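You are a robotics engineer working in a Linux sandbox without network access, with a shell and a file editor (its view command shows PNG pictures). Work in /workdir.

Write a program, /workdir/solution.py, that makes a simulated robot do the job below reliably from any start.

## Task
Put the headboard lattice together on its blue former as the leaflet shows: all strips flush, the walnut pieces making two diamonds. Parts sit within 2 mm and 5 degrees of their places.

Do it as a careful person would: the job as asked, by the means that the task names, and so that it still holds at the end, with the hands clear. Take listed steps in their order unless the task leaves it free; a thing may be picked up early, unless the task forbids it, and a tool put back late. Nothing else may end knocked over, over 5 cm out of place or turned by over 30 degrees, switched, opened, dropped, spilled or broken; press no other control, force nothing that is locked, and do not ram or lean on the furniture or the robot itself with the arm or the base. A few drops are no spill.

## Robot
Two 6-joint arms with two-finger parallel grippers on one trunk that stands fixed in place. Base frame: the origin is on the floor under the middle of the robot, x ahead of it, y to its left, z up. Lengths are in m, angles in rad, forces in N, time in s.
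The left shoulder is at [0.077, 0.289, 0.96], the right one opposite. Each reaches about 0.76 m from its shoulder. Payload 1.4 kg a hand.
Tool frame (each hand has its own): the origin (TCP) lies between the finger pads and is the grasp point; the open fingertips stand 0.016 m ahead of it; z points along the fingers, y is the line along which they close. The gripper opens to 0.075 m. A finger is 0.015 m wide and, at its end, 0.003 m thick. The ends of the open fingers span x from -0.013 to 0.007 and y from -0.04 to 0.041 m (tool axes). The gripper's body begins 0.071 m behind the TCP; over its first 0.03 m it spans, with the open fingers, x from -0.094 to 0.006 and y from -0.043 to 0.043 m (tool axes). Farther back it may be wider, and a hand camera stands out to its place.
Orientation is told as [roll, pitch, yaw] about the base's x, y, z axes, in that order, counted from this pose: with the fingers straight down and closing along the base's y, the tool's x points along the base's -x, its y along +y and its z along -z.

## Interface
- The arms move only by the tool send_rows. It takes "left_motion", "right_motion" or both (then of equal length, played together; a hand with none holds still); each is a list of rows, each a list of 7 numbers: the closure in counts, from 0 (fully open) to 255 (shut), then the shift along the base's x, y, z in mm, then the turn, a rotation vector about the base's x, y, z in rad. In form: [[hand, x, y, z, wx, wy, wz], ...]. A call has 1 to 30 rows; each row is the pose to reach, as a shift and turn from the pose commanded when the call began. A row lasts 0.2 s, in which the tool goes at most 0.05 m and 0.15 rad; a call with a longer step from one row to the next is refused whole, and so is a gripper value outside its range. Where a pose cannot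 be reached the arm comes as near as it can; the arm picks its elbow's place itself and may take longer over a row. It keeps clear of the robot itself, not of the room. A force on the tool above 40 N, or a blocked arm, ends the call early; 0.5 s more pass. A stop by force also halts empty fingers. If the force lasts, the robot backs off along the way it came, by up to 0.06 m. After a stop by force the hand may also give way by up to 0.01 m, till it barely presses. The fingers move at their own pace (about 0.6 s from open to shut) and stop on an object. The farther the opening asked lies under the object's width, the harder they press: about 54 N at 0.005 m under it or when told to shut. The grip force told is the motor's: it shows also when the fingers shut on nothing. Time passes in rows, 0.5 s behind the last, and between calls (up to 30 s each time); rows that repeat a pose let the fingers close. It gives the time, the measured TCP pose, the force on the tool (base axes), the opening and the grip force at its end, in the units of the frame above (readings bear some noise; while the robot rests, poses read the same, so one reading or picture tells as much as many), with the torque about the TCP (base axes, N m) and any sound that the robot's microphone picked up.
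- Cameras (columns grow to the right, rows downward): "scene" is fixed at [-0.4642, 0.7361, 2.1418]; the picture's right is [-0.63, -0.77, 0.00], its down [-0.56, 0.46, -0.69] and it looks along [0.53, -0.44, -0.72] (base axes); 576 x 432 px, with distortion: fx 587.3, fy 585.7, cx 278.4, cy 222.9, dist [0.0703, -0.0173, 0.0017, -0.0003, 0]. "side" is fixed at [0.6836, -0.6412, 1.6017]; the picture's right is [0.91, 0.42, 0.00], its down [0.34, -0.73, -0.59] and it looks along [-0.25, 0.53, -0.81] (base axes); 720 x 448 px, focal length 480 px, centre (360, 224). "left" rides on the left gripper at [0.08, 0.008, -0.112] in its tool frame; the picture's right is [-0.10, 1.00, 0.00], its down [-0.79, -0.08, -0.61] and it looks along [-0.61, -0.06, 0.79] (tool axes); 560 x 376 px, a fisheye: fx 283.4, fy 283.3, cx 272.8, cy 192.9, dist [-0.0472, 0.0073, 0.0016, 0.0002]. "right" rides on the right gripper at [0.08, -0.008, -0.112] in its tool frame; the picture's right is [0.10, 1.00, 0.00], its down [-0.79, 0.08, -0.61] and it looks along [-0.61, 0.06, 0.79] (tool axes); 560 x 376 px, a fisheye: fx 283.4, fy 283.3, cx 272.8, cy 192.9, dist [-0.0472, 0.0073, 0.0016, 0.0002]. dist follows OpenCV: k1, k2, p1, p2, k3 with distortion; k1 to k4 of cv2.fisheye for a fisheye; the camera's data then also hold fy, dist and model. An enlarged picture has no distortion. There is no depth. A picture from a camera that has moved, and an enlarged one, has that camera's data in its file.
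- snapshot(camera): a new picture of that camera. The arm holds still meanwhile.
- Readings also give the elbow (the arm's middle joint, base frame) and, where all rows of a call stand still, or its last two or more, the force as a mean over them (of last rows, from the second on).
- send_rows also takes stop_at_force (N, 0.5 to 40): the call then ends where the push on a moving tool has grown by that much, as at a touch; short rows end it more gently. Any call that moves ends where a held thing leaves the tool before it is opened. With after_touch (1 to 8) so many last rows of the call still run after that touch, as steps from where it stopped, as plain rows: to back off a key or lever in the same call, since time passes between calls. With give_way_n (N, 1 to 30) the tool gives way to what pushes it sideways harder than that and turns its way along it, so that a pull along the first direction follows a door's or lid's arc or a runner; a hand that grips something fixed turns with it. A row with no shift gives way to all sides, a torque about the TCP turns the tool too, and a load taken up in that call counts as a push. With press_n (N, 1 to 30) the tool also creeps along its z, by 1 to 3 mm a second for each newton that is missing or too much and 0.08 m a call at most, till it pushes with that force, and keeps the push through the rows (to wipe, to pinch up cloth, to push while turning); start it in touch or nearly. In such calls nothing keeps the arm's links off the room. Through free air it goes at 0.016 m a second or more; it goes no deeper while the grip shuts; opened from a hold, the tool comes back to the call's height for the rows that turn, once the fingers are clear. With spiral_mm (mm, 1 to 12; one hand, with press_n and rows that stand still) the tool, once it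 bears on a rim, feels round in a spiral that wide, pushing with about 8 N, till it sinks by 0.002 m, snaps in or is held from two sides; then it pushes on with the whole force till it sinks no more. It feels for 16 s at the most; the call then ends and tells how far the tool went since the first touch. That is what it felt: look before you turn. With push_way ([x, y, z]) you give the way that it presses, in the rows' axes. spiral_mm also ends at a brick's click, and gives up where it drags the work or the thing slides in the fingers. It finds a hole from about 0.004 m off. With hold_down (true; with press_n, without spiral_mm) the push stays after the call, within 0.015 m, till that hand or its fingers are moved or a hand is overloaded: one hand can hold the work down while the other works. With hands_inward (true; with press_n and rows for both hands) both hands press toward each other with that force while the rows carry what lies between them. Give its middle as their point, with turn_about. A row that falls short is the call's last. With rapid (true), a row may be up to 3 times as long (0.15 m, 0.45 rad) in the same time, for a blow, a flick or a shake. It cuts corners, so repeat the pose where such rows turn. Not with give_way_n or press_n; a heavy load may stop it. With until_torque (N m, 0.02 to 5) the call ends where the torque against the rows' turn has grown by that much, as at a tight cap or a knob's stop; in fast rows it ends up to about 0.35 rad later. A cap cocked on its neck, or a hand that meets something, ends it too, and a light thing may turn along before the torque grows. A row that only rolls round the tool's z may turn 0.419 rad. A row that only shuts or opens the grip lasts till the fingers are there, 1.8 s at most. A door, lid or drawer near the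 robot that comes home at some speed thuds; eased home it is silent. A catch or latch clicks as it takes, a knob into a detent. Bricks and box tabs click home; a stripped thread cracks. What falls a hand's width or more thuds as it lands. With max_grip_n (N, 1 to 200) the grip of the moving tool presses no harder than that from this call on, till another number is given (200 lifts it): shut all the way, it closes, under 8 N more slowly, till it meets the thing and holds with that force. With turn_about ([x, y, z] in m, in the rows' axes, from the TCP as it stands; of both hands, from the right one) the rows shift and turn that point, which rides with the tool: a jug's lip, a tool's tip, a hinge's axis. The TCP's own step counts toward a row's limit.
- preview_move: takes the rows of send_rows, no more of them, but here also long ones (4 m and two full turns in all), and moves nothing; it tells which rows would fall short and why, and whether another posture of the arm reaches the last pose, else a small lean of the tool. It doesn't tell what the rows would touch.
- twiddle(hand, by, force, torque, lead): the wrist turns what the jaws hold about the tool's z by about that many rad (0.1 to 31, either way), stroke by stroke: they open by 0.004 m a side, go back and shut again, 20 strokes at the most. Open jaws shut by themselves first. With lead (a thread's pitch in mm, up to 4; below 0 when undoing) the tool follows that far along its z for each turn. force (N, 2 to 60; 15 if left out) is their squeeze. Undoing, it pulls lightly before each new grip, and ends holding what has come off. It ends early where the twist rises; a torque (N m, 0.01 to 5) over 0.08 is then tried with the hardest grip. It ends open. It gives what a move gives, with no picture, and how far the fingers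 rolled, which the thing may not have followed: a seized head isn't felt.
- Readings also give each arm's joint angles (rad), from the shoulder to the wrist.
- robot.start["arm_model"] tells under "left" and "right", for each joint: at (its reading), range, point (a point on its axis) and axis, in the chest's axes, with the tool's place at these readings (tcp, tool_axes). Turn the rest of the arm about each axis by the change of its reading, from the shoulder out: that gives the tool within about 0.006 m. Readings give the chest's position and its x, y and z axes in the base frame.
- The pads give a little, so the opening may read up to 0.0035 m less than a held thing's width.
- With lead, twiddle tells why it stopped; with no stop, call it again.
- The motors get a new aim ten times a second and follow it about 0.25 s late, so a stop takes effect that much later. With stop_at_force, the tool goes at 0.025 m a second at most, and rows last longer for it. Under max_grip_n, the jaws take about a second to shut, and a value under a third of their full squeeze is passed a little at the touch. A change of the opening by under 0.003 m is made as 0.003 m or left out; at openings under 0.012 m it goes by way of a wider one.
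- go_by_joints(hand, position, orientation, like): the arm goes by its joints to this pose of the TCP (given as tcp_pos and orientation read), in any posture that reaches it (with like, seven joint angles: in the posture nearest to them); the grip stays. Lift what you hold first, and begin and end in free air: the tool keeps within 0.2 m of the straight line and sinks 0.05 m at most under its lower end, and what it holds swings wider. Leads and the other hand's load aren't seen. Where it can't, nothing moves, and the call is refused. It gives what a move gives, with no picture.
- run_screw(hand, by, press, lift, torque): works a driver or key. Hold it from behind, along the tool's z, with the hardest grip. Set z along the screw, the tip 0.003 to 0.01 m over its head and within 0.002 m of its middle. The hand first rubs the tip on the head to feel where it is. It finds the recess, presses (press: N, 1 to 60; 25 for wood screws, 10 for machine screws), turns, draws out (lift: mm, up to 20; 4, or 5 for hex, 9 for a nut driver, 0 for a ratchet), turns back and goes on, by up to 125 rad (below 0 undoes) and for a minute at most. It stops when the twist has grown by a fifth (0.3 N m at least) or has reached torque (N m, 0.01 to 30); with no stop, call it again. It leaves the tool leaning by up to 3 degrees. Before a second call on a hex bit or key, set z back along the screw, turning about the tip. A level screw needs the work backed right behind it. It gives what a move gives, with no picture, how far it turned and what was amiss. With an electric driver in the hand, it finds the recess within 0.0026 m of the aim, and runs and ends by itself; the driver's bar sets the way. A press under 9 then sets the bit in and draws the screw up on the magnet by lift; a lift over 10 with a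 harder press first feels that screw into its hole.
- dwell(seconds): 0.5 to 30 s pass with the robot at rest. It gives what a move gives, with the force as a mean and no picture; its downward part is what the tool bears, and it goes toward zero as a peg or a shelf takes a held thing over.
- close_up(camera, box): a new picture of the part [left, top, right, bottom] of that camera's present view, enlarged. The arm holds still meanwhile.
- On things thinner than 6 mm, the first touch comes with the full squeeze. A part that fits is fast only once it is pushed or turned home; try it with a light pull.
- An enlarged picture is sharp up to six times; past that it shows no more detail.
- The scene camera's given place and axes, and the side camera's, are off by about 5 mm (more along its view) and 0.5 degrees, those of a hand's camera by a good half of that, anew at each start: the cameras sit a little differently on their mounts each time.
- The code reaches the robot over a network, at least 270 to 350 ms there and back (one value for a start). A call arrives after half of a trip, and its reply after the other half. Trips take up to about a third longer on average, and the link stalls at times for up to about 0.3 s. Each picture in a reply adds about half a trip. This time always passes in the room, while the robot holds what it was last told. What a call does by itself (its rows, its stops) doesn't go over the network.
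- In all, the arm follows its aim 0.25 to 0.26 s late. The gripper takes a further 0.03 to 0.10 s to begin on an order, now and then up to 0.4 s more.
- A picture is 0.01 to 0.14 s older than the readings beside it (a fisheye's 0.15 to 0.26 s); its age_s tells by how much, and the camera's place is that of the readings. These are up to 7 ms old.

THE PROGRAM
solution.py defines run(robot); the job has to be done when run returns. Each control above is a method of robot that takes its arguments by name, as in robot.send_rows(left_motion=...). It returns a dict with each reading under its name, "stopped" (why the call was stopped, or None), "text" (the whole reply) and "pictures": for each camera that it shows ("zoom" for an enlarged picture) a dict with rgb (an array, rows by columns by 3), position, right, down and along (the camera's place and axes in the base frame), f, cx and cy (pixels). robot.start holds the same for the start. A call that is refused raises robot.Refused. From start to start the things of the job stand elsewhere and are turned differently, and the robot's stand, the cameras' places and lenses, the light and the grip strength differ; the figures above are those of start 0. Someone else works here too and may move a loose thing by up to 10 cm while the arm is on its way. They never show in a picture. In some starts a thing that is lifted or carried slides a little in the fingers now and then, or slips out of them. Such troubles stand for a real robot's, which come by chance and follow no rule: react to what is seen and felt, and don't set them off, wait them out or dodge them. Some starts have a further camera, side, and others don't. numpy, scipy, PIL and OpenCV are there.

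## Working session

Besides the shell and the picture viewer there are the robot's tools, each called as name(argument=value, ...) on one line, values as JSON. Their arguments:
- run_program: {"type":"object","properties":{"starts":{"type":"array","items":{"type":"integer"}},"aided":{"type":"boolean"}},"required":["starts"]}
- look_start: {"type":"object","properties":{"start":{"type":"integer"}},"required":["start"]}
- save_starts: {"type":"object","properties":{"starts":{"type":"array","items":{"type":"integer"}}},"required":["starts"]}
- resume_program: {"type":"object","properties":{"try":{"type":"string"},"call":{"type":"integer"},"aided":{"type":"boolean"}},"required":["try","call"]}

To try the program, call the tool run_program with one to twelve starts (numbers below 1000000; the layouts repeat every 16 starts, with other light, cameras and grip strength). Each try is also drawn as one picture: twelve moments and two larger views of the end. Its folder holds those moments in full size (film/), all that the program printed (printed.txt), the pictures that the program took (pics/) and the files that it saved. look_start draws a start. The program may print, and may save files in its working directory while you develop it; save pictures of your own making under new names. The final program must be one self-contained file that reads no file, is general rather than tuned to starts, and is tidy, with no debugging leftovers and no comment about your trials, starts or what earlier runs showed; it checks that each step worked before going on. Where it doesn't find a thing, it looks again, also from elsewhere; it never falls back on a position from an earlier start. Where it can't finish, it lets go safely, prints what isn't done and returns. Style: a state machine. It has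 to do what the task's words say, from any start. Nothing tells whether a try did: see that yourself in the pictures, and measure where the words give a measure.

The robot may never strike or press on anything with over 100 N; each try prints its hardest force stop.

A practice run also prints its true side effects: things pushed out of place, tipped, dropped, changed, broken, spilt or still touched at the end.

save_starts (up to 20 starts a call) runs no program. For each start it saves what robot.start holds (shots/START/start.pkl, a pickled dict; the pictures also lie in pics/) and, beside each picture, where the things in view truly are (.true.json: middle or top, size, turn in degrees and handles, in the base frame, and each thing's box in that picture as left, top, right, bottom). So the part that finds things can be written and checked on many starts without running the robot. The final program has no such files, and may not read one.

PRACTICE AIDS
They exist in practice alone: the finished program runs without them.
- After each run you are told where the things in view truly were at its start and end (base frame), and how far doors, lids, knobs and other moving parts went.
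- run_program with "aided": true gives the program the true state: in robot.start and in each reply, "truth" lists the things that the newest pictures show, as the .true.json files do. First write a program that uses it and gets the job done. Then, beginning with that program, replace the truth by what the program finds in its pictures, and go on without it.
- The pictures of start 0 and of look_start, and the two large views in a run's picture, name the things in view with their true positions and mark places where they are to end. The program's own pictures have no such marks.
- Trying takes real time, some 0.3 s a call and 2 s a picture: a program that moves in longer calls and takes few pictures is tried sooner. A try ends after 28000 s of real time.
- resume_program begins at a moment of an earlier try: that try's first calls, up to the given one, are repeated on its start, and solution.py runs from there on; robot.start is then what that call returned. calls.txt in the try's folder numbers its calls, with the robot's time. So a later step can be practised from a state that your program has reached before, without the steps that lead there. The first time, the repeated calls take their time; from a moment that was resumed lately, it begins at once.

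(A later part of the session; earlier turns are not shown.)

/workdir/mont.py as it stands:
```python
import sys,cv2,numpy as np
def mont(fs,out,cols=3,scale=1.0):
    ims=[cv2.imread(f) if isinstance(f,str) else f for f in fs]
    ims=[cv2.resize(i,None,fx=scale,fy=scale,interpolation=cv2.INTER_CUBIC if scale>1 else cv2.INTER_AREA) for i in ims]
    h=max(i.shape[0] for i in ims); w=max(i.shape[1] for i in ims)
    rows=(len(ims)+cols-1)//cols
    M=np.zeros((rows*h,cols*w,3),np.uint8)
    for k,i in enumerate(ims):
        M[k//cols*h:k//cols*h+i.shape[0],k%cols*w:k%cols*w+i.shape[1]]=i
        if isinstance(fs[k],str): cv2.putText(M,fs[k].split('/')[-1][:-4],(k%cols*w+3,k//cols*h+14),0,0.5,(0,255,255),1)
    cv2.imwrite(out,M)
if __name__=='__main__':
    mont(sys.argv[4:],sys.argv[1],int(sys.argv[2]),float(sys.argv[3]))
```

View /workdir/v/a.png

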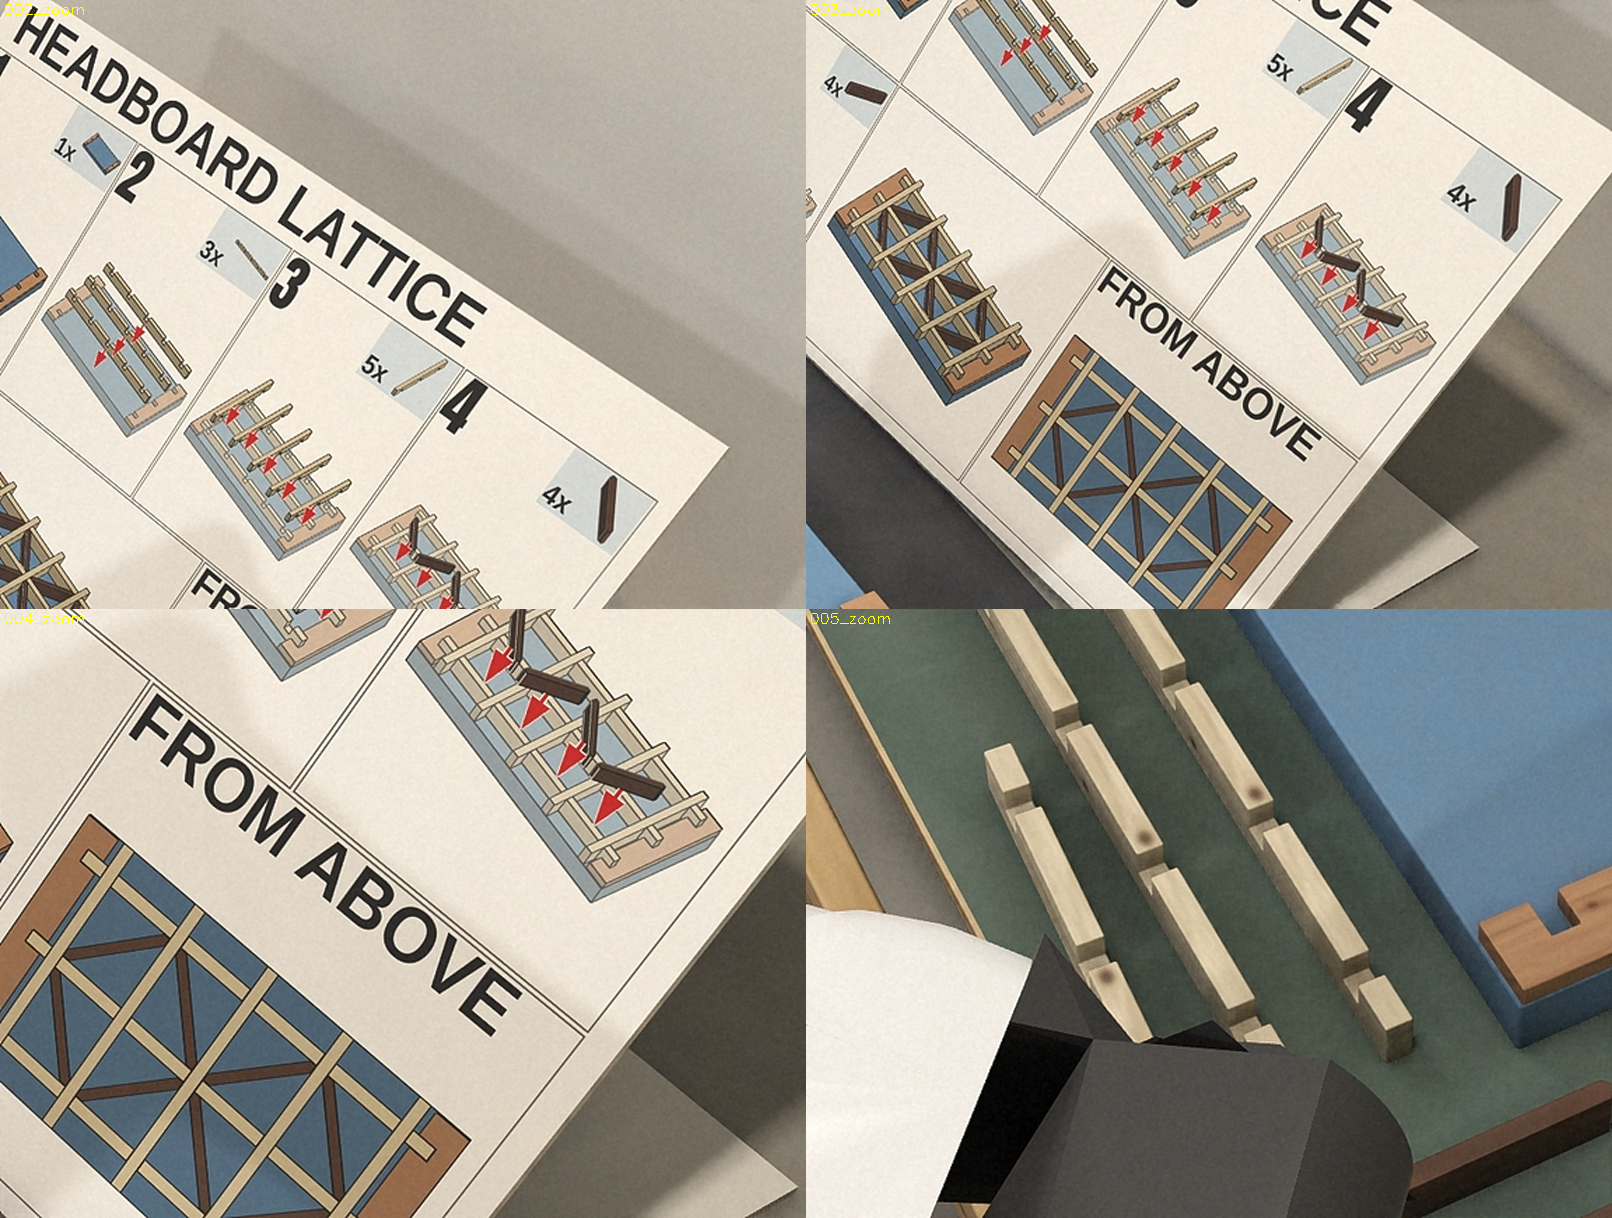

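View /workdir/v/b.png

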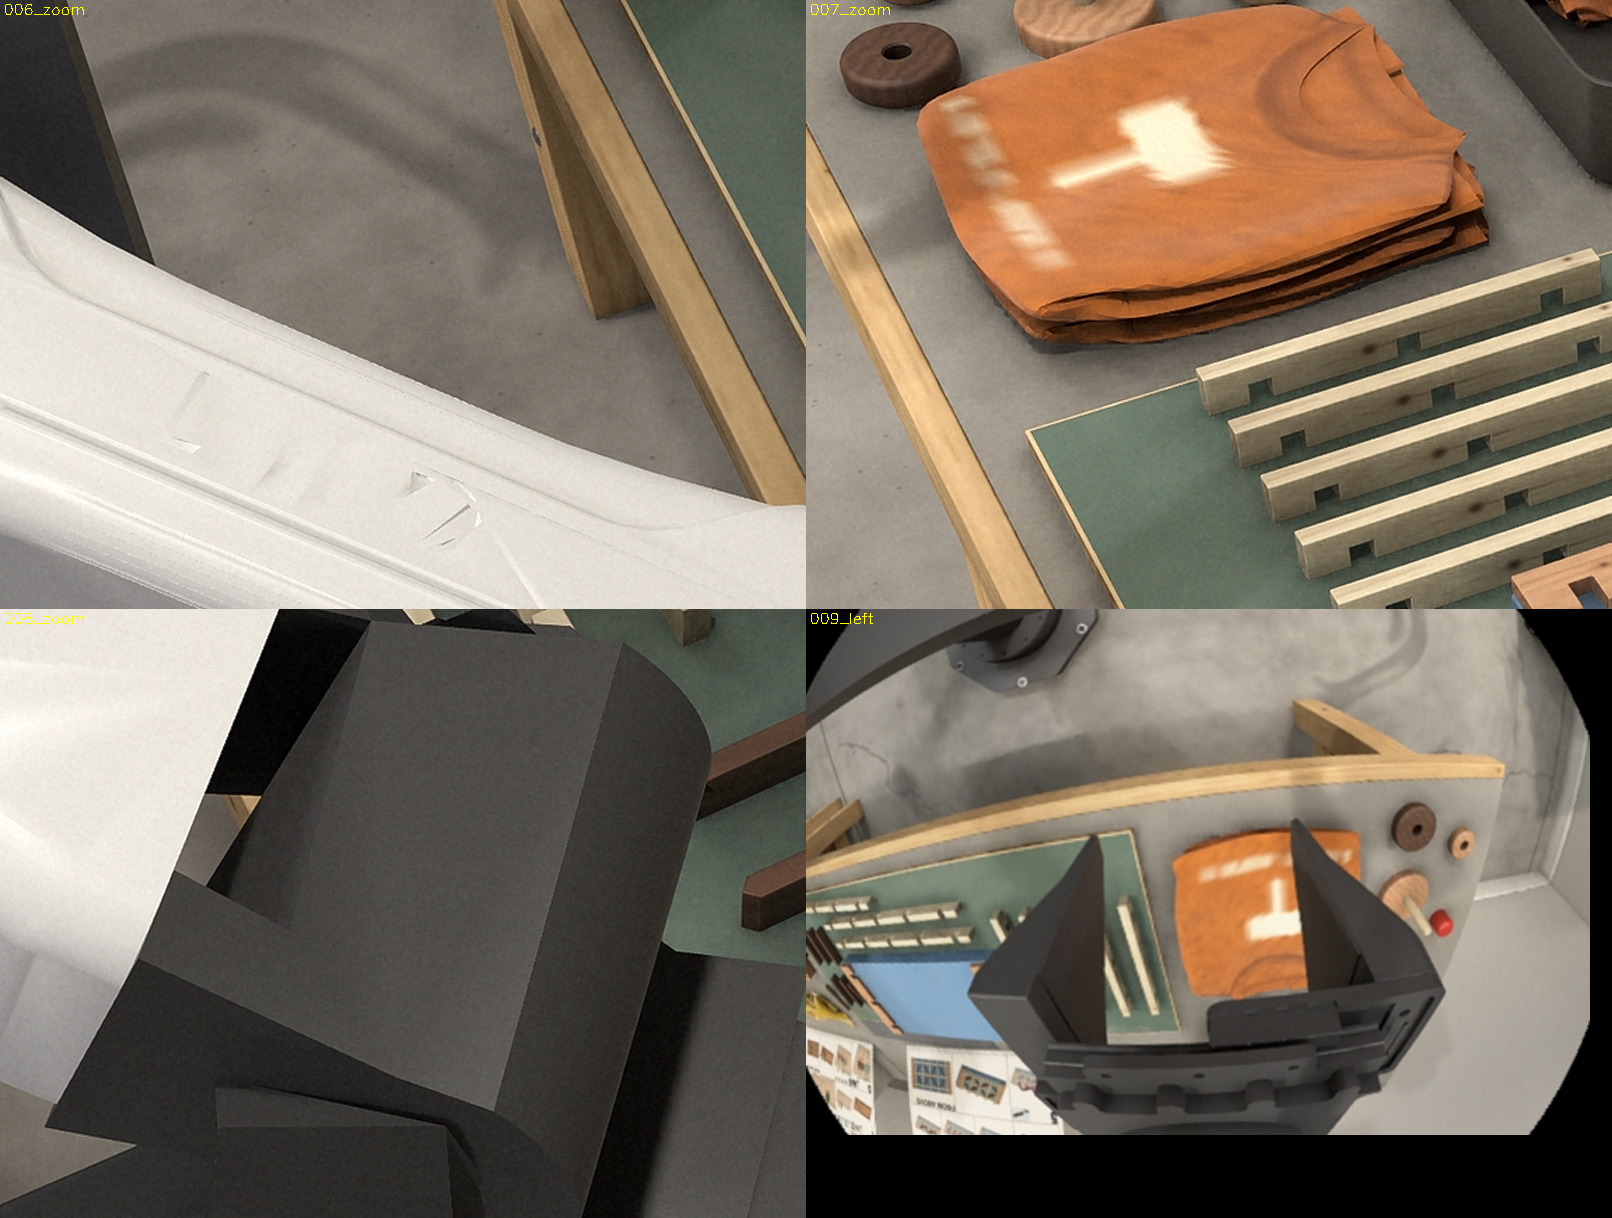

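```bash
cd /workdir; mkdir -p dev; cat > dev/base.py <<'E'
import numpy as np, cv2, json, pickle, glob
from scipy.spatial.transform import Rotation as Rot
from scipy.optimize import least_squares
def rv(v): return cv2.Rodrigues(np.asarray(v,float).reshape(3,1))[0]
def lg(R): return Rot.from_matrix(R).as_rotvec()
def T(R=None,p=(0,0,0)):
    M=np.eye(4); M[:3,3]=p
    if R is not None: M[:3,:3]=R
    return M
def inv(M): return T(M[:3,:3].T,-M[:3,:3].T@M[:3,3])
def app(M,P): return np.asarray(P)@M[:3,:3].T+M[:3,3]
R0=np.diag([-1.,1,-1])
def ori2R(o): return Rot.from_euler('xyz',o).as_matrix()@R0
def R2ori(R): return Rot.from_matrix(R@R0.T).as_euler('xyz')
class Cam:
    def __init__(s,p):
        s.f=p['f']; s.fy=p.get('fy',p['f']); s.cx=p['cx']; s.cy=p['cy']; s.model=p.get('model'); s.d=np.array(p.get('dist',[0]*5),float)
        R=np.array([p['right'],p['down'],p['along']]).T; U,_,V=np.linalg.svd(R)
        s.T=T(U@V,p['position']); s.rgb=p.get('rgb')
    def pc(s,P):
        P=np.asarray(P,float); x,y,z=P[...,0],P[...,1],P[...,2]; d=s.d
        if s.model=='fisheye':
            r=np.hypot(x,y)+1e-12; t=np.arctan2(r,z); t2=t*t
            k=t*(1+t2*(d[0]+t2*(d[1]+t2*(d[2]+t2*d[3]))))/r; a,b=x*k,y*k
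        else:
            a,b=x/z,y/z
            if s.model:
                r=a*a+b*b; k=1+r*(d[0]+r*(d[1]+r*d[4]))
                a,b=a*k+2*d[2]*a*b+d[3]*(r+2*a*a),b*k+d[2]*(r+2*b*b)+2*d[3]*a*b
        return np.stack([s.f*a+s.cx,s.fy*b+s.cy],-1)
    def proj(s,P): return s.pc(app(inv(s.T),P))
    def rayc(s,uv):
        uv=np.asarray(uv,float).reshape(-1,1,2); K=np.array([[s.f,0,s.cx],[0,s.fy,s.cy],[0,0,1]])
        if s.model=='fisheye': n=cv2.fisheye.undistortPoints(uv,K,s.d[:4])
        else: n=cv2.undistortPoints(uv,K,s.d)
        n=n.reshape(-1,2); return np.c_[n,np.ones(len(n))]
    def hit(s,uv,z):
        d=s.rayc(uv)@s.T[:3,:3].T; o=s.T[:3,3]
        return o+d*((z-o[2])/d[:,2])[:,None]
def loadpic(f):
    p=json.load(open(f[:-4]+'.json')); p['rgb']=cv2.imread(f)[...,::-1].copy(); return p
def start(s): return pickle.load(open(f'/workdir/shots/{s}/start.pkl','rb'))
def truth(s):
    th={}
    for f in glob.glob(f'/workdir/shots/{s}/pics/*.true.json'):
        for t in json.load(open(f))['things']: th[(t['name'],tuple(t['centre']))]=t
    return list(th.values())
J=[0,1,3,4,5,6]
class Kin:
    def __init__(s,st,hand):
        m=st['arm_model'][hand]; c=np.array(st['chest position'])
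        s.at=np.array(m['at'])[J]; s.rng=np.array(m['range'])[J]; s.pt=np.array(m['point'])[J]+c
        s.ax=np.array(m['axis'])[J]; s.ax/=np.linalg.norm(s.ax,axis=1)[:,None]
        U,_,V=np.linalg.svd(np.array(m['tool_axes']).T); s.T0=T(U@V,np.array(m['tcp'])+c)
    def chain(s,q):
        M=np.eye(4); P=[];A=[];Ms=[]
        for i in range(6):
            P.append(app(M,s.pt[i])); A.append(M[:3,:3]@s.ax[i])
            R=rv(s.ax[i]*(q[i]-s.at[i])); M=M@T(R,s.pt[i]-R@s.pt[i]); Ms.append(M)
        return M@s.T0,np.array(P),np.array(A),Ms
    def fk(s,q): return s.chain(q)[0]
    def jac(s,q):
        M,P,A,_=s.chain(q); return M,np.vstack([np.cross(A,M[:3,3]-P).T,A.T])
    def ik(s,G,q=None,it=60):
        q=s.at.copy() if q is None else np.array(q,float)
        W=np.array([1,1,1,.2,.2,.2])
        for _ in range(it):
            M,Jm=s.jac(q); e=np.r_[G[:3,3]-M[:3,3],lg(G[:3,:3]@M[:3,:3].T)]*W
            if np.linalg.norm(e)<1e-6: break
            Jw=Jm*W[:,None]; dq=np.linalg.solve(Jw.T@Jw+1e-5*np.eye(6),Jw.T@e)
            dq*=min(1,0.4/np.abs(dq).max()); q=np.clip(q+dq,s.rng[:,0],s.rng[:,1])
        return q,np.linalg.norm(e)
E
cat > t1.py <<'E'
import sys; sys.path.insert(0,'dev')
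from base import *
np.set_printoptions(precision=4,suppress=True,linewidth=160)
for s in (0,1,5):
  st=start(s)
  for h in ('left','right'):
    k=Kin(st,h)
    M,P,A,_=k.chain([0,0,np.pi/2,np.pi/2-0.0,np.pi/2,0])
    if s<2: print(h); print(P); print(A); print(M)
st=start(0); c=Cam(st['pictures']['side'])
px=np.array([[563,268],[788,342],[641,722],[375,618],[641,742],[375,637],[503,97],[866,201],[561,1003],[68,780]])/3+[240-1/3,60-1/3]
for z in (0.739,0.764,0.774): print(z); print(c.hit(px,z))
E
python3 t1.py
```

```text
left
[[0.06   0.3    0.9191]
 [0.08   0.3    0.96  ]
 [0.0801 0.3    1.224 ]
 [0.325  0.2999 1.284 ]
 [0.3645 0.3    1.21  ]
 [0.325  0.3    1.1747]]
[[ 0.      0.     -1.    ]
 [ 0.      1.      0.    ]
 [ 0.      1.      0.    ]
 [ 0.      1.     -0.    ]
 [ 1.     -0.0001 -0.0001]
 [ 0.0001 -0.      1.    ]]
[[-1.     -0.     -0.0001  0.281 ]
 [-0.      1.      0.      0.3   ]
 [ 0.0001  0.     -1.      1.0437]
 [ 0.      0.      0.      1.    ]]
right
[[ 0.06   -0.3     0.9191]
 [ 0.08   -0.3     0.96  ]
 [ 0.08   -0.3     1.224 ]
 [ 0.3251 -0.3     1.2839]
 [ 0.3645 -0.3     1.2099]
 [ 0.3251 -0.3     1.1746]]
[[ 0.      0.      1.    ]
 [-0.      1.      0.    ]
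 [-0.      1.      0.    ]
 [-0.      1.     -0.    ]
 [-1.     -0.      0.0001]
 [-0.0002  0.     -1.    ]]
[[-1.     -0.0001 -0.0002  0.281 ]
 [-0.0001  1.      0.     -0.3   ]
 [ 0.0002  0.     -1.      1.0437]
 [ 0.      0.      0.      1.    ]]
left
[[0.06   0.2999 0.919 ]
 [0.08   0.2998 0.9599]
 [0.08   0.2999 1.2239]
 [0.325  0.2999 1.2839]
 [0.3645 0.2999 1.2099]
 [0.325  0.2999 1.1746]]
[[ 0.      0.     -1.    ]
 [ 0.0001  1.      0.    ]
 [ 0.0001  1.     -0.    ]
 [ 0.0001  1.     -0.    ]
 [ 1.     -0.0001  0.    ]
 [-0.0001 -0.0001  1.    ]]
[[-1.     -0.0001  0.0001  0.2811]
 [-0.0001  1.      0.0001  0.2999]
 [-0.0001  0.0001 -1.      1.0436]
 [ 0.      0.      0.      1.    ]]
right
[[ 0.06   -0.3001  0.919 ]
 [ 0.08   -0.3     0.9599]
 [ 0.08   -0.3     1.2239]
 [ 0.325  -0.3001  1.2839]
 [ 0.3645 -0.3001  1.2099]
 [ 0.325  -0.3001  1.1746]]
[[ 0.      0.      1.    ]
 [ 0.      1.      0.    ]
 [ 0.      1.     -0.    ]
 [ 0.      1.      0.    ]
 [-1.     -0.     -0.    ]
 [-0.      0.0001 -1.    ]]
[[-1.      0.     -0.      0.281 ]
 [ 0.      1.      0.0001 -0.3001]
 [ 0.      0.0001 -1.      1.0436]
 [ 0.      0.      0.      1.    ]]
0.739
[[ 0.4702  0.2129  0.739 ]
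 [ 0.663   0.2114  0.739 ]
 [ 0.6647 -0.1622  0.739 ]
 [ 0.4707 -0.1641  0.739 ]
 [ 0.6694 -0.1761  0.739 ]
 [ 0.4772 -0.178   0.739 ]
 [ 0.3421  0.3982  0.739 ]
 [ 0.6807  0.4018  0.739 ]
 [ 0.6809 -0.3576  0.739 ]
 [ 0.3419 -0.3595  0.739 ]]
0.764
[[ 0.4764  0.1881  0.764 ]
 [ 0.6636  0.1867  0.764 ]
 [ 0.6652 -0.176   0.764 ]
 [ 0.4769 -0.1779  0.764 ]
 [ 0.6698 -0.1896  0.764 ]
 [ 0.4831 -0.1914  0.764 ]
 [ 0.352   0.368   0.764 ]
 [ 0.6808  0.3715  0.764 ]
 [ 0.681  -0.3658  0.764 ]
 [ 0.3518 -0.3677  0.764 ]]
0.774
[[ 0.4788  0.1782  0.774 ]
 [ 0.6639  0.1768  0.774 ]
 [ 0.6654 -0.1816  0.774 ]
 [ 0.4794 -0.1835  0.774 ]
 [ 0.6699 -0.195   0.774 ]
 [ 0.4855 -0.1968  0.774 ]
 [ 0.3559  0.356   0.774 ]
 [ 0.6808  0.3594  0.774 ]
 [ 0.681  -0.3691  0.774 ]
 [ 0.3558 -0.371   0.774 ]]
```

```bash
cd /workdir; cat > dev/bot.py <<'E'
import sys; sys.path.insert(0,'/workdir/dev')
from base import *
import time
np.set_printoptions(precision=4,suppress=True,linewidth=160)
def pose(p,yaw=0,pitch=0,roll=0):
    """yaw about z, then pitch (fingers forward) about closing axis, roll about tool's long"""
    R=rv([0,0,np.radians(yaw)])@rv([0,-np.radians(pitch),0])@rv([np.radians(roll),0,0])@R0
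    return T(R,p)
class Bot:
    def __init__(s,robot,name='log.pkl'):
        s.r=robot; s.last=dict(robot.start); s.name=name
        st=robot.start if 'arm_model' in robot.start else start(0)
        s.kin={h:Kin(st,h) for h in ('left','right')}
        s.cmd={h:s.meas(h) for h in s.kin}; s.grip={h:0 for h in s.kin}; s.log=[]
        s.rec('start',{},robot.start)
    def meas(s,h): return T(ori2R(s.last[h+'_orientation']),s.last[h+'_tcp_pos'])
    def q(s,h): return np.array(s.last[h+'_joint angles'])[J]
    def rec(s,kind,kw,r):
        s.last.update({k:v for k,v in r.items()})
        s.log.append(dict(kind=kind,kw=kw,r={k:v for k,v in s.last.items() if k!='pictures'},pics=r.get('pictures'),cmd={h:m.copy() for h,m in s.cmd.items()},t=time.time()))
    def save(s): pickle.dump(s.log,open(s.name,'wb'))
    def rows(s,h,rows,**kw):
        r=s.r.send_rows(**{h+'_motion':[[float(x) for x in w] for w in rows]},**kw)
        w=rows[-1]; c=s.cmd[h]; s.cmd[h]=T(rv(w[4:])@c[:3,:3],c[:3,3]+np.array(w[1:4])/1000); s.grip[h]=w[0]
        s.rec('rows',dict(kw,h=h,rows=rows),r)
        if r['stopped']: print('STOP',r['stopped']); s.cmd[h]=s.meas(h)
        return r
    def by(s,h,d,w=(0,0,0),grip=None,step=0.04,hold=0,**kw):
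        d=np.array(d,float); w=np.array(w,float); g=s.grip[h] if grip is None else grip
        n=int(max(1,np.ceil(np.linalg.norm(d)/step),np.ceil(np.linalg.norm(w)/0.13)))
        if n+hold>30:
            s.by(h,d/2,w/2,grip,step,0,**kw); return s.by(h,d/2,w/2,grip,step,hold,**kw)
        rows=[[g,*(d*1000*min(i+1,n)/n),*(w*min(i+1,n)/n)] for i in range(n+hold)]
        return s.rows(h,rows,**kw)
    def to(s,h,G,ref='cmd',**kw):
        c=s.cmd[h] if ref=='cmd' else s.meas(h)
        return s.by(h,G[:3,3]-c[:3,3],lg(G[:3,:3]@c[:3,:3].T),**kw)
    def err(s,h,G=None):
        c=s.cmd[h] if G is None else G; m=s.meas(h)
        return np.r_[(m[:3,3]-c[:3,3])*1000,np.degrees(lg(m[:3,:3]@c[:3,:3].T))].round(2)
    def show(s,h,tag='',G=None):
        print(tag,h,'t',s.last['clock'],'p',s.last[h+'_tcp_pos'],'err',s.err(h,G),'F',s.last[h+'_wrist_force'],'q',s.q(h),'w',s.last[h+'_gripper_width'])
    def snap(s,c):
        r=s.r.snapshot(camera=c); s.rec('snap',dict(c=c),r); return r['pictures'][c]
    def zoom(s,c,box):
        r=s.r.close_up(camera=c,box=[int(b) for b in box]); s.rec('zoom',dict(c=c,box=box),r); return r['pictures']['zoom']
E
cat > solution.py <<'E'
import sys,os; sys.path.insert(0,'/workdir/dev')
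from bot import *
def run(robot):
    print(os.getcwd(), [a for a in dir(robot) if not a.startswith('_')])
    b=Bot(robot); t0=time.time()
    r=b.to('left',pose([0.30,0.35,0.97])); print(r['text']); print(list(r['pictures']), time.time()-t0); b.show('left')
    h='right'
    for p,yaw,pitch in [([0.47,-0.19,0.86],0,0),([0.50,-0.19,0.83],0,0),([0.47,-0.05,0.90],0,15),([0.47,-0.12,0.84],45,0),([0.45,-0.1,0.84],90,0),([0.47,-0.19,0.83],-45,0),([0.47,0.05,0.86],45,25),([0.36,-0.05,0.84],0,0),([0.36,-0.33,0.84],0,0)]:
        t0=time.time()
        r=b.to(h,pose(p,yaw,pitch)); b.show(h); t1=time.time()
        b.snap(h); t2=time.time()
        b.zoom(h,[170,50,370,250]); print('real',t1-t0,t2-t1,time.time()-t2)
    print(r['text'])
    b.to(h,pose([0.47,-0.12,0.87],0,0)); b.by(h,[0,0,0],grip=255); b.show(h); b.snap(h)
    for i in range(8):
        b.by(h,[0.001,0,0]); b.show(h,'+x')
    for i in range(8):
        b.by(h,[-0.001,0,0]); b.show(h,'-x')
    for i in range(8):
        b.by(h,[0,0.001,0]); b.show(h,'+y')
    for i in range(8):
        b.by(h,[0,-0.001,0]); b.show(h,'-y')
    r=b.by(h,[0,0,-0.12],stop_at_force=6); print(r['text']); b.show(h); b.snap(h)
    b.by(h,[0,0,0.05]); b.show(h)
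    b.save()
E
```

```text
(no output)
```

run_program(starts=[10])

```text
start 10: the program ran to its end; ended at 72 s after 66 calls; force stops 0; side effects: none; picture: runs/003_start10/film.png
truly, at the start (base frame, m): long lattice strip middle [0.25, -0.05, 0.749], turned -90.0 degrees; long lattice strip middle [0.291, -0.05, 0.749], turned -90.0 degrees; long lattice strip middle [0.332, -0.05, 0.749], turned -90.0 degrees; short lattice strip middle [0.4, 0.166, 0.749], turned -90.0 degrees; short lattice strip middle [0.4, 0.206, 0.749], turned -90.0 degrees; short lattice strip middle [0.4, 0.246, 0.749], turned -90.0 degrees; short lattice strip middle [0.332, 0.289, 0.749], turned 97.0 degrees; short lattice strip middle [0.4, 0.326, 0.749], turned -90.0 degrees; walnut diagonal middle [0.302, -0.392, 0.749], turned 97.0 degrees; walnut diagonal middle [0.48, -0.424, 0.74], turned -7.0 degrees; walnut diagonal middle [0.238, -0.348, 0.749], turned 173.0 degrees; walnut diagonal middle [0.345, -0.358, 0.749], turned 72.0 degrees; walnut diagonal middle [0.268, -0.279, 0.749], turned -86.0 degrees; walnut diagonal middle [0.51, -0.285, 0.749], turned -86.0 degrees; walnut diagonal middle [0.387, -0.339, 0.749], turned -102.0 degrees; walnut diagonal middle [0.444, -0.252, 0.749], turned -177.0 degrees
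truly, at the end (base frame, m): long lattice strip middle [0.25, -0.05, 0.749], turned -90.0 degrees; long lattice strip middle [0.291, -0.05, 0.749], turned -90.0 degrees; long lattice strip middle [0.332, -0.05, 0.749], turned -90.0 degrees; short lattice strip middle [0.4, 0.166, 0.749], turned -90.0 degrees; short lattice strip middle [0.4, 0.206, 0.749], turned -90.0 degrees; short lattice strip middle [0.4, 0.246, 0.749], turned -90.0 degrees; short lattice strip middle [0.332, 0.289, 0.749], turned 97.0 degrees; short lattice strip middle [0.4, 0.326, 0.749], turned -90.0 degrees; walnut diagonal middle [0.302, -0.392, 0.749], turned 97.0 degrees; walnut diagonal middle [0.48, -0.424, 0.74], turned -7.0 degrees; walnut diagonal middle [0.238, -0.348, 0.749], turned 173.0 degrees; walnut diagonal middle [0.345, -0.358, 0.749], turned 72.0 degrees; walnut diagonal middle [0.268, -0.279, 0.749], turned -86.0 degrees; walnut diagonal middle [0.51, -0.285, 0.749], turned -86.0 degrees; walnut diagonal middle [0.387, -0.339, 0.749], turned -102.0 degrees; walnut diagonal middle [0.444, -0.252, 0.749], turned -177.0 degrees
[0.389 0.976 0.822 1.339 1.571 0.387] w 0.0
-y right t 63.1 p [0.4708, -0.1142, 0.8702] err [ 0.8  -0.2   0.2  -0.   -0.11  0.  ] F [1.7, 0.2, -0.2] q [0.387 0.976 0.826 1.339 1.571 0.387] w 0.0
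-y right t 64.1 p [0.4707, -0.1142, 0.8702] err [ 0.7   0.8   0.2  -0.   -0.11  0.  ] F [1.4, 0.5, 0.0] q [0.387 0.976 0.826 1.339 1.571 0.387] w 0.0
-y right t 65.1 p [0.4698, -0.1152, 0.8687] err [-0.2   0.8  -1.3  -0.11  0.17  0.  ] F [1.3, 0.5, 0.6] q [0.387 0.976 0.833 1.337 1.571 0.387] w 0.0
-y right t 66.2 p [0.4686, -0.1155, 0.8682] err [-1.4   1.5  -1.8  -0.17  0.4   0.  ] F [7.6, 2.9, 0.8] q [0.387 0.974 0.84  1.337 1.571 0.386] w 0.0
-y right t 67.2 p [0.4685, -0.1175, 0.8675] err [-1.5   0.5  -2.5  -0.17  0.52  0.  ] F [2.6, 0.5, 0.3] q [0.384 0.972 0.843 1.335 1.571 0.384] w 0.0
-y right t 68.2 p [0.4685, -0.1185, 0.8673] err [-1.5   0.5  -2.7  -0.17  0.57  0.  ] F [2.6, 0.9, 0.2] q [0.38  0.97  0.848 1.333 1.571 0.382] w 0.0
-y right t 69.2 p [0.4685, -0.1186, 0.8673] err [-1.5   1.4  -2.7  -0.29  0.57 -0.06] F [1.7, 0.9, 0.0] q [0.38  0.97  0.848 1.333 1.571 0.382] w 0.0
STOP stopped in row 1 (right hand): the force on the tool changed by as much as was asked; the commanded pose now lies on the row's line, as far along as the tool got
clock: 70.6
left_tcp_pos: [0.3027, 0.3523, 0.9701]
left_orientation: [0.012, -0.004, 0.002]
left_wrist_force: [-0.4, -0.3, 0.3]
left_wrist_torque: [-0.01, 0.0, 0.01]
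left_gripper_width: 0.0749
left_grasp_force: 0.0
left_joint angles: [-0.173, 0.068, 0.0, 1.794, 1.274, 1.583, -0.171]
left_elbow: [0.097, 0.307, 1.2229]
right_tcp_pos: [0.4686, -0.1185, 0.861]
right_orientation: [-0.003, 0.005, 0.002]
right_wrist_force: [5.9, 1.4, 0.4]
right_wrist_torque: [0.0, 0.07, -0.04]
right_gripper_width: 0.0
right_grasp_force: 41.9
right_joint angles: [0.382, 0.965, 0.0, 0.881, 1.302, 1.573, 0.38]
right_elbow: [0.2799, -0.2119, 1.11]
right joints allow a turn about the tool's z of: [1.571, -2.443]
chest position: [-0.0001, -0.0, 0.9601]
chest axes: [[1.0, 0.0, 0.0], [0.0, 1.0, 0.0], [0.0, 0.0, 1.0]]
stopped in row 1 (right hand): the force on the tool changed by as much as was asked; the commanded pose now lies on the row's line, as far along as the tool got
 right t 70.6 p [0.4686, -0.1185, 0.861] err [0. 0. 0. 0. 0. 0.] F [5.9, 1.4, 0.4] q [0.382 0.965 0.881 1.302 1.573 0.38 ] w 0.0
 right t 72.3 p [0.4703, -0.118, 0.9145] err [ 1.7   0.5   3.5   0.57 -1.32 -0.11] F [-5.5, -1.8, -1.4] q [0.38  0.965 0.665 1.494 1.571 0.38 ] w 0.0
```

```bash
cd /workdir; ls runs/003_start10; head -c 9000 runs/003_start10/printed.txt; P=runs/003_start10/pics; ls $P | grep png | tr '\n' ' '; python3 mont.py v/a.png 3 1 $P/0*_right.png;
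```

```text
calls.txt
film
film.png
log.pkl
pics
printed.txt
solution.py
/workdir/runs/003_start10 ['Refused', 'start']
clock: 2.3
left_tcp_pos: [0.3022, 0.3521, 0.9697]
left_orientation: [0.014, -0.012, 0.007]
left_wrist_force: [-1.7, -0.8, -1.1]
left_wrist_torque: [0.07, 0.01, 0.03]
left_gripper_width: 0.0749
left_grasp_force: 0.2
left_joint angles: [-0.175, 0.059, 0.0, 1.805, 1.265, 1.583, -0.168]
left_elbow: [0.0949, 0.3059, 1.224]
right_tcp_pos: [0.3278, -0.2201, 0.9637]
right_orientation: [0.012, -0.005, 0.0]
right_wrist_force: [0.8, 0.5, 0.4]
right_wrist_torque: [0.02, 0.01, 0.01]
right_gripper_width: 0.0749
right_grasp_force: 0.1
right_joint angles: [0.246, 0.185, 0.0, 1.688, 1.262, 1.56, 0.246]
right_elbow: [0.1259, -0.2831, 1.2199]
left joints allow a turn about the tool's z of: [1.92, -2.269]
chest position: [-0.0001, -0.0, 0.9601]
chest axes: [[1.0, 0.0, 0.0], [0.0, 1.0, 0.0], [0.0, 0.0, 1.0]]
[] 0.7185206413269043
 left t 2.3 p [0.3022, 0.3521, 0.9697] err [ 2.2   2.1  -0.3   0.8  -0.68  0.41] F [-1.7, -0.8, -1.1] q [-0.175  0.059  1.805  1.265  1.583 -0.168] w 0.0749
 right t 4.1 p [0.4705, -0.1886, 0.8612] err [ 0.5   1.4   1.2   0.52 -0.4  -0.11] F [-6.1, -1.7, -0.1] q [0.239 0.838 1.112 1.183 1.564 0.241] w 0.0749
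real 0.5824301242828369 0.7265291213989258 0.6503922939300537
 right t 6.3 p [0.5012, -0.1883, 0.8301] err [ 1.2   1.7   0.1   0.51 -0.52 -0.23] F [-6.7, -0.9, 0.6] q [0.223 1.018 0.904 1.21  1.566 0.227] w 0.0749
real 0.4480297565460205 0.7751588821411133 0.5869021415710449
 right t 8.9 p [0.4684, -0.0505, 0.8931] err [-1.6  -0.5  -6.9  -0.39  0.9   0.19] F [-5.2, -3.9, -1.4] q [0.548 0.824 0.995 1.115 1.703 0.531] w 0.0749
real 0.5062541961669922 0.66383957862854 0.6021180152893066
 right t 12.0 p [0.4709, -0.1186, 0.8414] err [ 0.9   1.4   1.4   0.04 -0.36 -0.2 ] F [-2.2, -0.3, -0.7] q [ 0.449  0.974  0.942  1.22   1.573 -0.333] w 0.0749
real 0.6444079875946045 0.7049822807312012 0.5460340976715088
 right t 15.2 p [0.4494, -0.1018, 0.8364] err [-0.6  -1.8  -3.6  -0.4   0.34 -0.1 ] F [3.6, 0.8, -1.5] q [ 0.557  0.834  1.22   1.094  1.574 -1.011] w 0.0749
real 0.5807297229766846 0.6324319839477539 0.5761783123016357
 right t 20.7 p [0.4681, -0.1885, 0.8275] err [-1.9   1.5  -2.5  -0.2   0.61  0.43] F [1.1, 0.4, -0.3] q [0.182 0.799 1.321 1.033 1.573 0.96 ] w 0.0749
real 1.1742820739746094 0.9927687644958496 0.8322746753692627
 right t 25.1 p [0.4701, 0.0485, 0.8612] err [ 0.1  -1.5   1.2  -0.2  -0.17 -0.43] F [-6.1, -5.7, -0.8] q [ 0.702  0.894  1.03   0.784  1.543 -0.072] w 0.0749
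real 0.8522541522979736 0.5905961990356445 0.5786159038543701
 right t 28.2 p [0.3605, -0.0494, 0.8357] err [ 0.5   0.6  -4.3  -0.17 -0.12  0.29] F [1.6, 1.8, -0.4] q [0.632 0.698 1.463 0.983 1.574 0.625] w 0.0749
real 0.6826381683349609 0.6262543201446533 0.5577514171600342
 right t 31.6 p [0.3564, -0.3304, 0.84] err [-3.6  -0.4   0.   -0.8   0.29  0.  ] F [-0.2, 0.3, 0.1] q [-0.082  0.4    1.922  0.826  1.585 -0.082] w 0.0749
real 0.6080629825592041 0.7130310535430908 0.5787529945373535
clock: 31.6
left_tcp_pos: [0.3021, 0.3521, 0.9698]
left_orientation: [0.012, -0.002, 0.002]
left_wrist_force: [-0.1, -0.8, -0.5]
left_wrist_torque: [0.06, 0.0, 0.0]
left_gripper_width: 0.0749
left_grasp_force: 0.0
left_joint angles: [-0.175, 0.068, 0.0, 1.796, 1.274, 1.581, -0.171]
left_elbow: [0.097, 0.3072, 1.223]
right_tcp_pos: [0.3564, -0.3304, 0.84]
right_orientation: [-0.014, 0.005, 0.0]
right_wrist_force: [-0.2, 0.3, 0.1]
right_wrist_torque: [-0.05, -0.01, -0.03]
right_gripper_width: 0.0749
right_grasp_force: 0.1
right_joint angles: [-0.082, 0.4, 0.0, 1.922, 0.826, 1.585, -0.082]
right_elbow: [0.1819, -0.3101, 1.2028]
right joints allow a turn about the tool's z of: [2.269, -2.094]
chest position: [-0.0001, -0.0, 0.9601]
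chest axes: [[1.0, 0.0, 0.0], [0.0, 1.0, 0.0], [0.0, 0.0, 1.0]]
 right t 36.0 p [0.4703, -0.1205, 0.8685] err [ 0.3  -0.5  -1.5  -0.17  0.4   0.23] F [-6.3, -2.9, -2.5] q [0.377 0.972 0.84  1.337 1.573 0.374] w 0.0
+x right t 37.5 p [0.4713, -0.1208, 0.8693] err [ 0.3  -0.8  -0.7  -0.11  0.17  0.11] F [-0.5, -0.2, 0.6] q [0.375 0.97  0.84  1.335 1.571 0.374] w 0.0
+x right t 38.5 p [0.4719, -0.1208, 0.8701] err [-0.1  -0.8   0.1  -0.   -0.    0.11] F [-1.8, -0.9, 0.2] q [0.375 0.97  0.836 1.335 1.571 0.374] w 0.0
+x right t 39.5 p [0.4743, -0.1201, 0.8718] err [ 1.3  -0.1   1.8   0.11 -0.4   0.11] F [-1.2, -1.1, 0.0] q [0.375 0.974 0.82  1.339 1.571 0.374] w 0.0
+x right t 40.5 p [0.4755, -0.1196, 0.8716] err [ 1.5   0.4   1.6   0.23 -0.4   0.12] F [-2.7, -0.9, -0.7] q [0.375 0.981 0.808 1.344 1.571 0.374] w 0.0
+x right t 41.6 p [0.4758, -0.1197, 0.8718] err [ 0.8   0.3   1.8   0.23 -0.52  0.  ] F [-2.5, -0.4, -0.6] q [0.374 0.981 0.806 1.346 1.571 0.374] w 0.0
+x right t 42.6 p [0.4768, -0.1192, 0.8717] err [ 0.8   0.8   1.7   0.23 -0.52  0.  ] F [-1.0, -0.5, 0.1] q [0.374 0.99  0.792 1.351 1.571 0.374] w 0.0
+x right t 43.6 p [0.4773, -0.1195, 0.8715] err [ 0.3   0.5   1.5   0.23 -0.52  0.  ] F [-2.6, -1.6, 0.5] q [0.374 0.993 0.785 1.354 1.571 0.374] w 0.0
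+x right t 44.6 p [0.4781, -0.1192, 0.8723] err [ 0.1   0.8   2.3   0.11 -0.4   0.  ] F [-5.3, -2.6, -1.5] q [0.374 1.002 0.768 1.365 1.571 0.374] w 0.0
-x right t 45.6 p [0.4787, -0.1184, 0.8725] err [ 1.7   1.6   2.5   0.23 -0.57  0.  ] F [5.7, 2.2, 0.7] q [0.374 1.    0.77  1.36  1.571 0.374] w 0.0
-x right t 46.6 p [0.4754, -0.1191, 0.8687] err [-0.6   0.9  -1.3  -0.11  0.11  0.11] F [4.9, 0.3, 0.5] q [0.375 1.    0.785 1.358 1.571 0.374] w 0.0
-x right t 47.7 p [0.4742, -0.1204, 0.8668] err [-0.8  -0.4  -3.2  -0.23  0.4   0.  ] F [3.9, 1.4, 0.2] q [0.374 0.998 0.798 1.354 1.571 0.374] w 0.0
-x right t 48.7 p [0.4734, -0.1198, 0.8667] err [-0.6   0.2  -3.3  -0.23  0.4   0.06] F [7.4, 3.0, -0.4] q [0.375 0.995 0.805 1.351 1.571 0.374] w 0.0
-x right t 49.7 p [0.4717, -0.1206, 0.866] err [-1.3  -0.6  -4.   -0.29  0.57  0.12] F [1.7, 1.8, 0.2] q [0.375 0.986 0.824 1.344 1.571 0.374] w 0.0
-x right t 50.8 p [0.4705, -0.1208, 0.867] err [-1.5  -0.8  -3.   -0.29  0.57  0.12] F [3.0, 0.6, 0.4] q [0.375 0.979 0.834 1.339 1.571 0.374] w 0.0
-x right t 51.8 p [0.4696, -0.121, 0.8678] err [-1.4  -1.   -2.2  -0.23  0.57  0.12] F [4.3, 2.1, -0.7] q [0.375 0.97  0.845 1.335 1.571 0.374] w 0.0
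-x right t 52.8 p [0.4689, -0.1221, 0.866] err [-1.1  -2.1  -4.   -0.29  0.69  0.  ] F [-2.0, -0.6, -1.3] q [0.374 0.969 0.855 1.332 1.571 0.374] w 0.0
+y right t 53.8 p [0.4694, -0.1204, 0.8675] err [-0.6  -1.4  -2.5  -0.23  0.52  0.12] F [-1.2, -0.4, -0.1] q [0.377 0.969 0.852 1.332 1.571 0.375] w 0.0
+y right t 54.9 p [0.4695, -0.1202, 0.8677] err [-0.5  -2.2  -2.3  -0.17  0.4   0.17] F [-0.1, -0.4, 0.6] q [0.377 0.969 0.85  1.33  1.571 0.375] w 0.0
+y right t 56.0 p [0.4706, -0.1183, 0.8688] err [ 0.6  -1.3  -1.2  -0.   -0.    0.17] F [7.4, 1.8, 0.7] q [0.38  0.967 0.846 1.328 1.571 0.377] w 0.0
+y right t 57.0 p [0.4701, -0.1186, 0.8684] err [ 0.1  -2.6  -1.6  -0.11  0.23  0.17] F [1.3, 0.3, -0.5] q [0.38  0.969 0.846 1.33  1.571 0.377] w 0.0
+y right t 58.0 p [0.4695, -0.1173, 0.8687] err [-0.5  -2.3  -1.3  -0.11  0.23  0.17] F [-0.7, 0.3, -0.6] q [0.384 0.969 0.845 1.332 1.571 0.38 ] w 0.0
+y right t 59.1 p [0.4697, -0.1155, 0.8696] err [-0.3  -1.5  -0.4  -0.   -0.    0.11] F [-1.2, -0.8, -0.5] q [0.386 0.969 0.84  1.332 1.571 0.384] w 0.0
+y right t 60.1 p [0.4711, -0.1144, 0.8715] err [ 1.1  -1.4   1.5   0.06 -0.29  0.06] F [-7.7, -3.5, -0.3] q [0.387 0.972 0.827 1.337 1.571 0.386] w 0.0
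+y right t 61.1 p [0.472, -0.1126, 0.8718] err [ 2.   -0.6   1.8   0.23 -0.4   0.12] F [-3.3, -1.6, -0.4] q [0.391 0.976 0.819 1.34  1.571 0.387] w 0.0
-y right t 62.1 p [0.4714, -0.1133, 0.8708] err [ 1.4  -0.3   0.8   0.11 -0.29  0.11] F [1.0, 0.1, 0.1] q [0.389 0.976 0.822 1.339 1.571 0.387] w 0.0
-y right t 63.1 p [0.4708, -0.1142, 0.8702] err [ 0.8  -0.2   0.2  -0.   -0.11  0.  ] F [1.7, 0.2, -0.2] q [0.387 0.976 0.826 1.339 1.571 0.387] w 0.0
-y right t 64.1 p [0.4707, -0.1142, 0.8702] err [ 0.7   0.8   0.2  -0.   -0.11  0.  ] F [1.4, 0.5, 0.0] q [0.387 0.976 0.826 1.339 1.571 0.387] w 0.0
-y right t 65.1 p [0.4698, -0.1152, 0.8687] err [-0.2   0.8  -1.3  -0.11  0.17  0.  ] F [1.3, 0.5, 0.6] q [0.387 0.976 0.833 1.337 1.571 0.387] w 0.0
-y right t 66.2 p [0.4686, -0.1155, 0.8682] err [-1.4   1.5  -1.8  -0.17  0.4   0.  ] F [7.6, 2.9, 0.8] q [0.387 0.974 0.84  1.337 1.571 0.386] w 0.0
-y right t 67.2 p [0.4685, -0.1175, 0.8675] err [-1.5   0.5  -2.5  -0.17  0.52  0.  ] F [2.6, 0.5, 0.3] q [0.384 0.972 0.843 1.335 1.571 0.384] w 0.0
-y right t 68.2 p [0.4685, -0.1185, 0.8673] err [-1.5   0.5  -2.7  -0.17  0.57  0.  ] F [2.6, 0.9, 0.2] q [0.38  0.97  0.848 1.333 1.571 0.382] w 0.0
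-y right t 69.2 p [0.4685, -0.1186, 0.8673] err [-1.5   1.4  -2.7  -0.29  0.57 -0.06] F [1.7, 0.9, 0.0] q [0.38  0.97  0.848 1.333 1.571 0.382] w 0.0
STOP stopped in row 1 (right hand): the force on the tool changed by as much as was asked; the commanded pose now lies on the row's line, as far along as the tool got
clock: 70.6
left_tcp_pos: [0.3027, 0.3523, 0.9701]
left_orientation000_left.png 000_right.png 000_scene.png 000_side.png 003_right.png 004_zoom.png 007_right.png 008_zoom.png 010_right.png 011_zoom.png 014_right.png 015_zoom.png 017_right.png 018_zoom.png 021_right.png 022_zoom.png 024_right.png 025_zoom.png 028_right.png 029_zoom.png 032_right.png 033_zoom.png 036_right.png 077_right.png 
```

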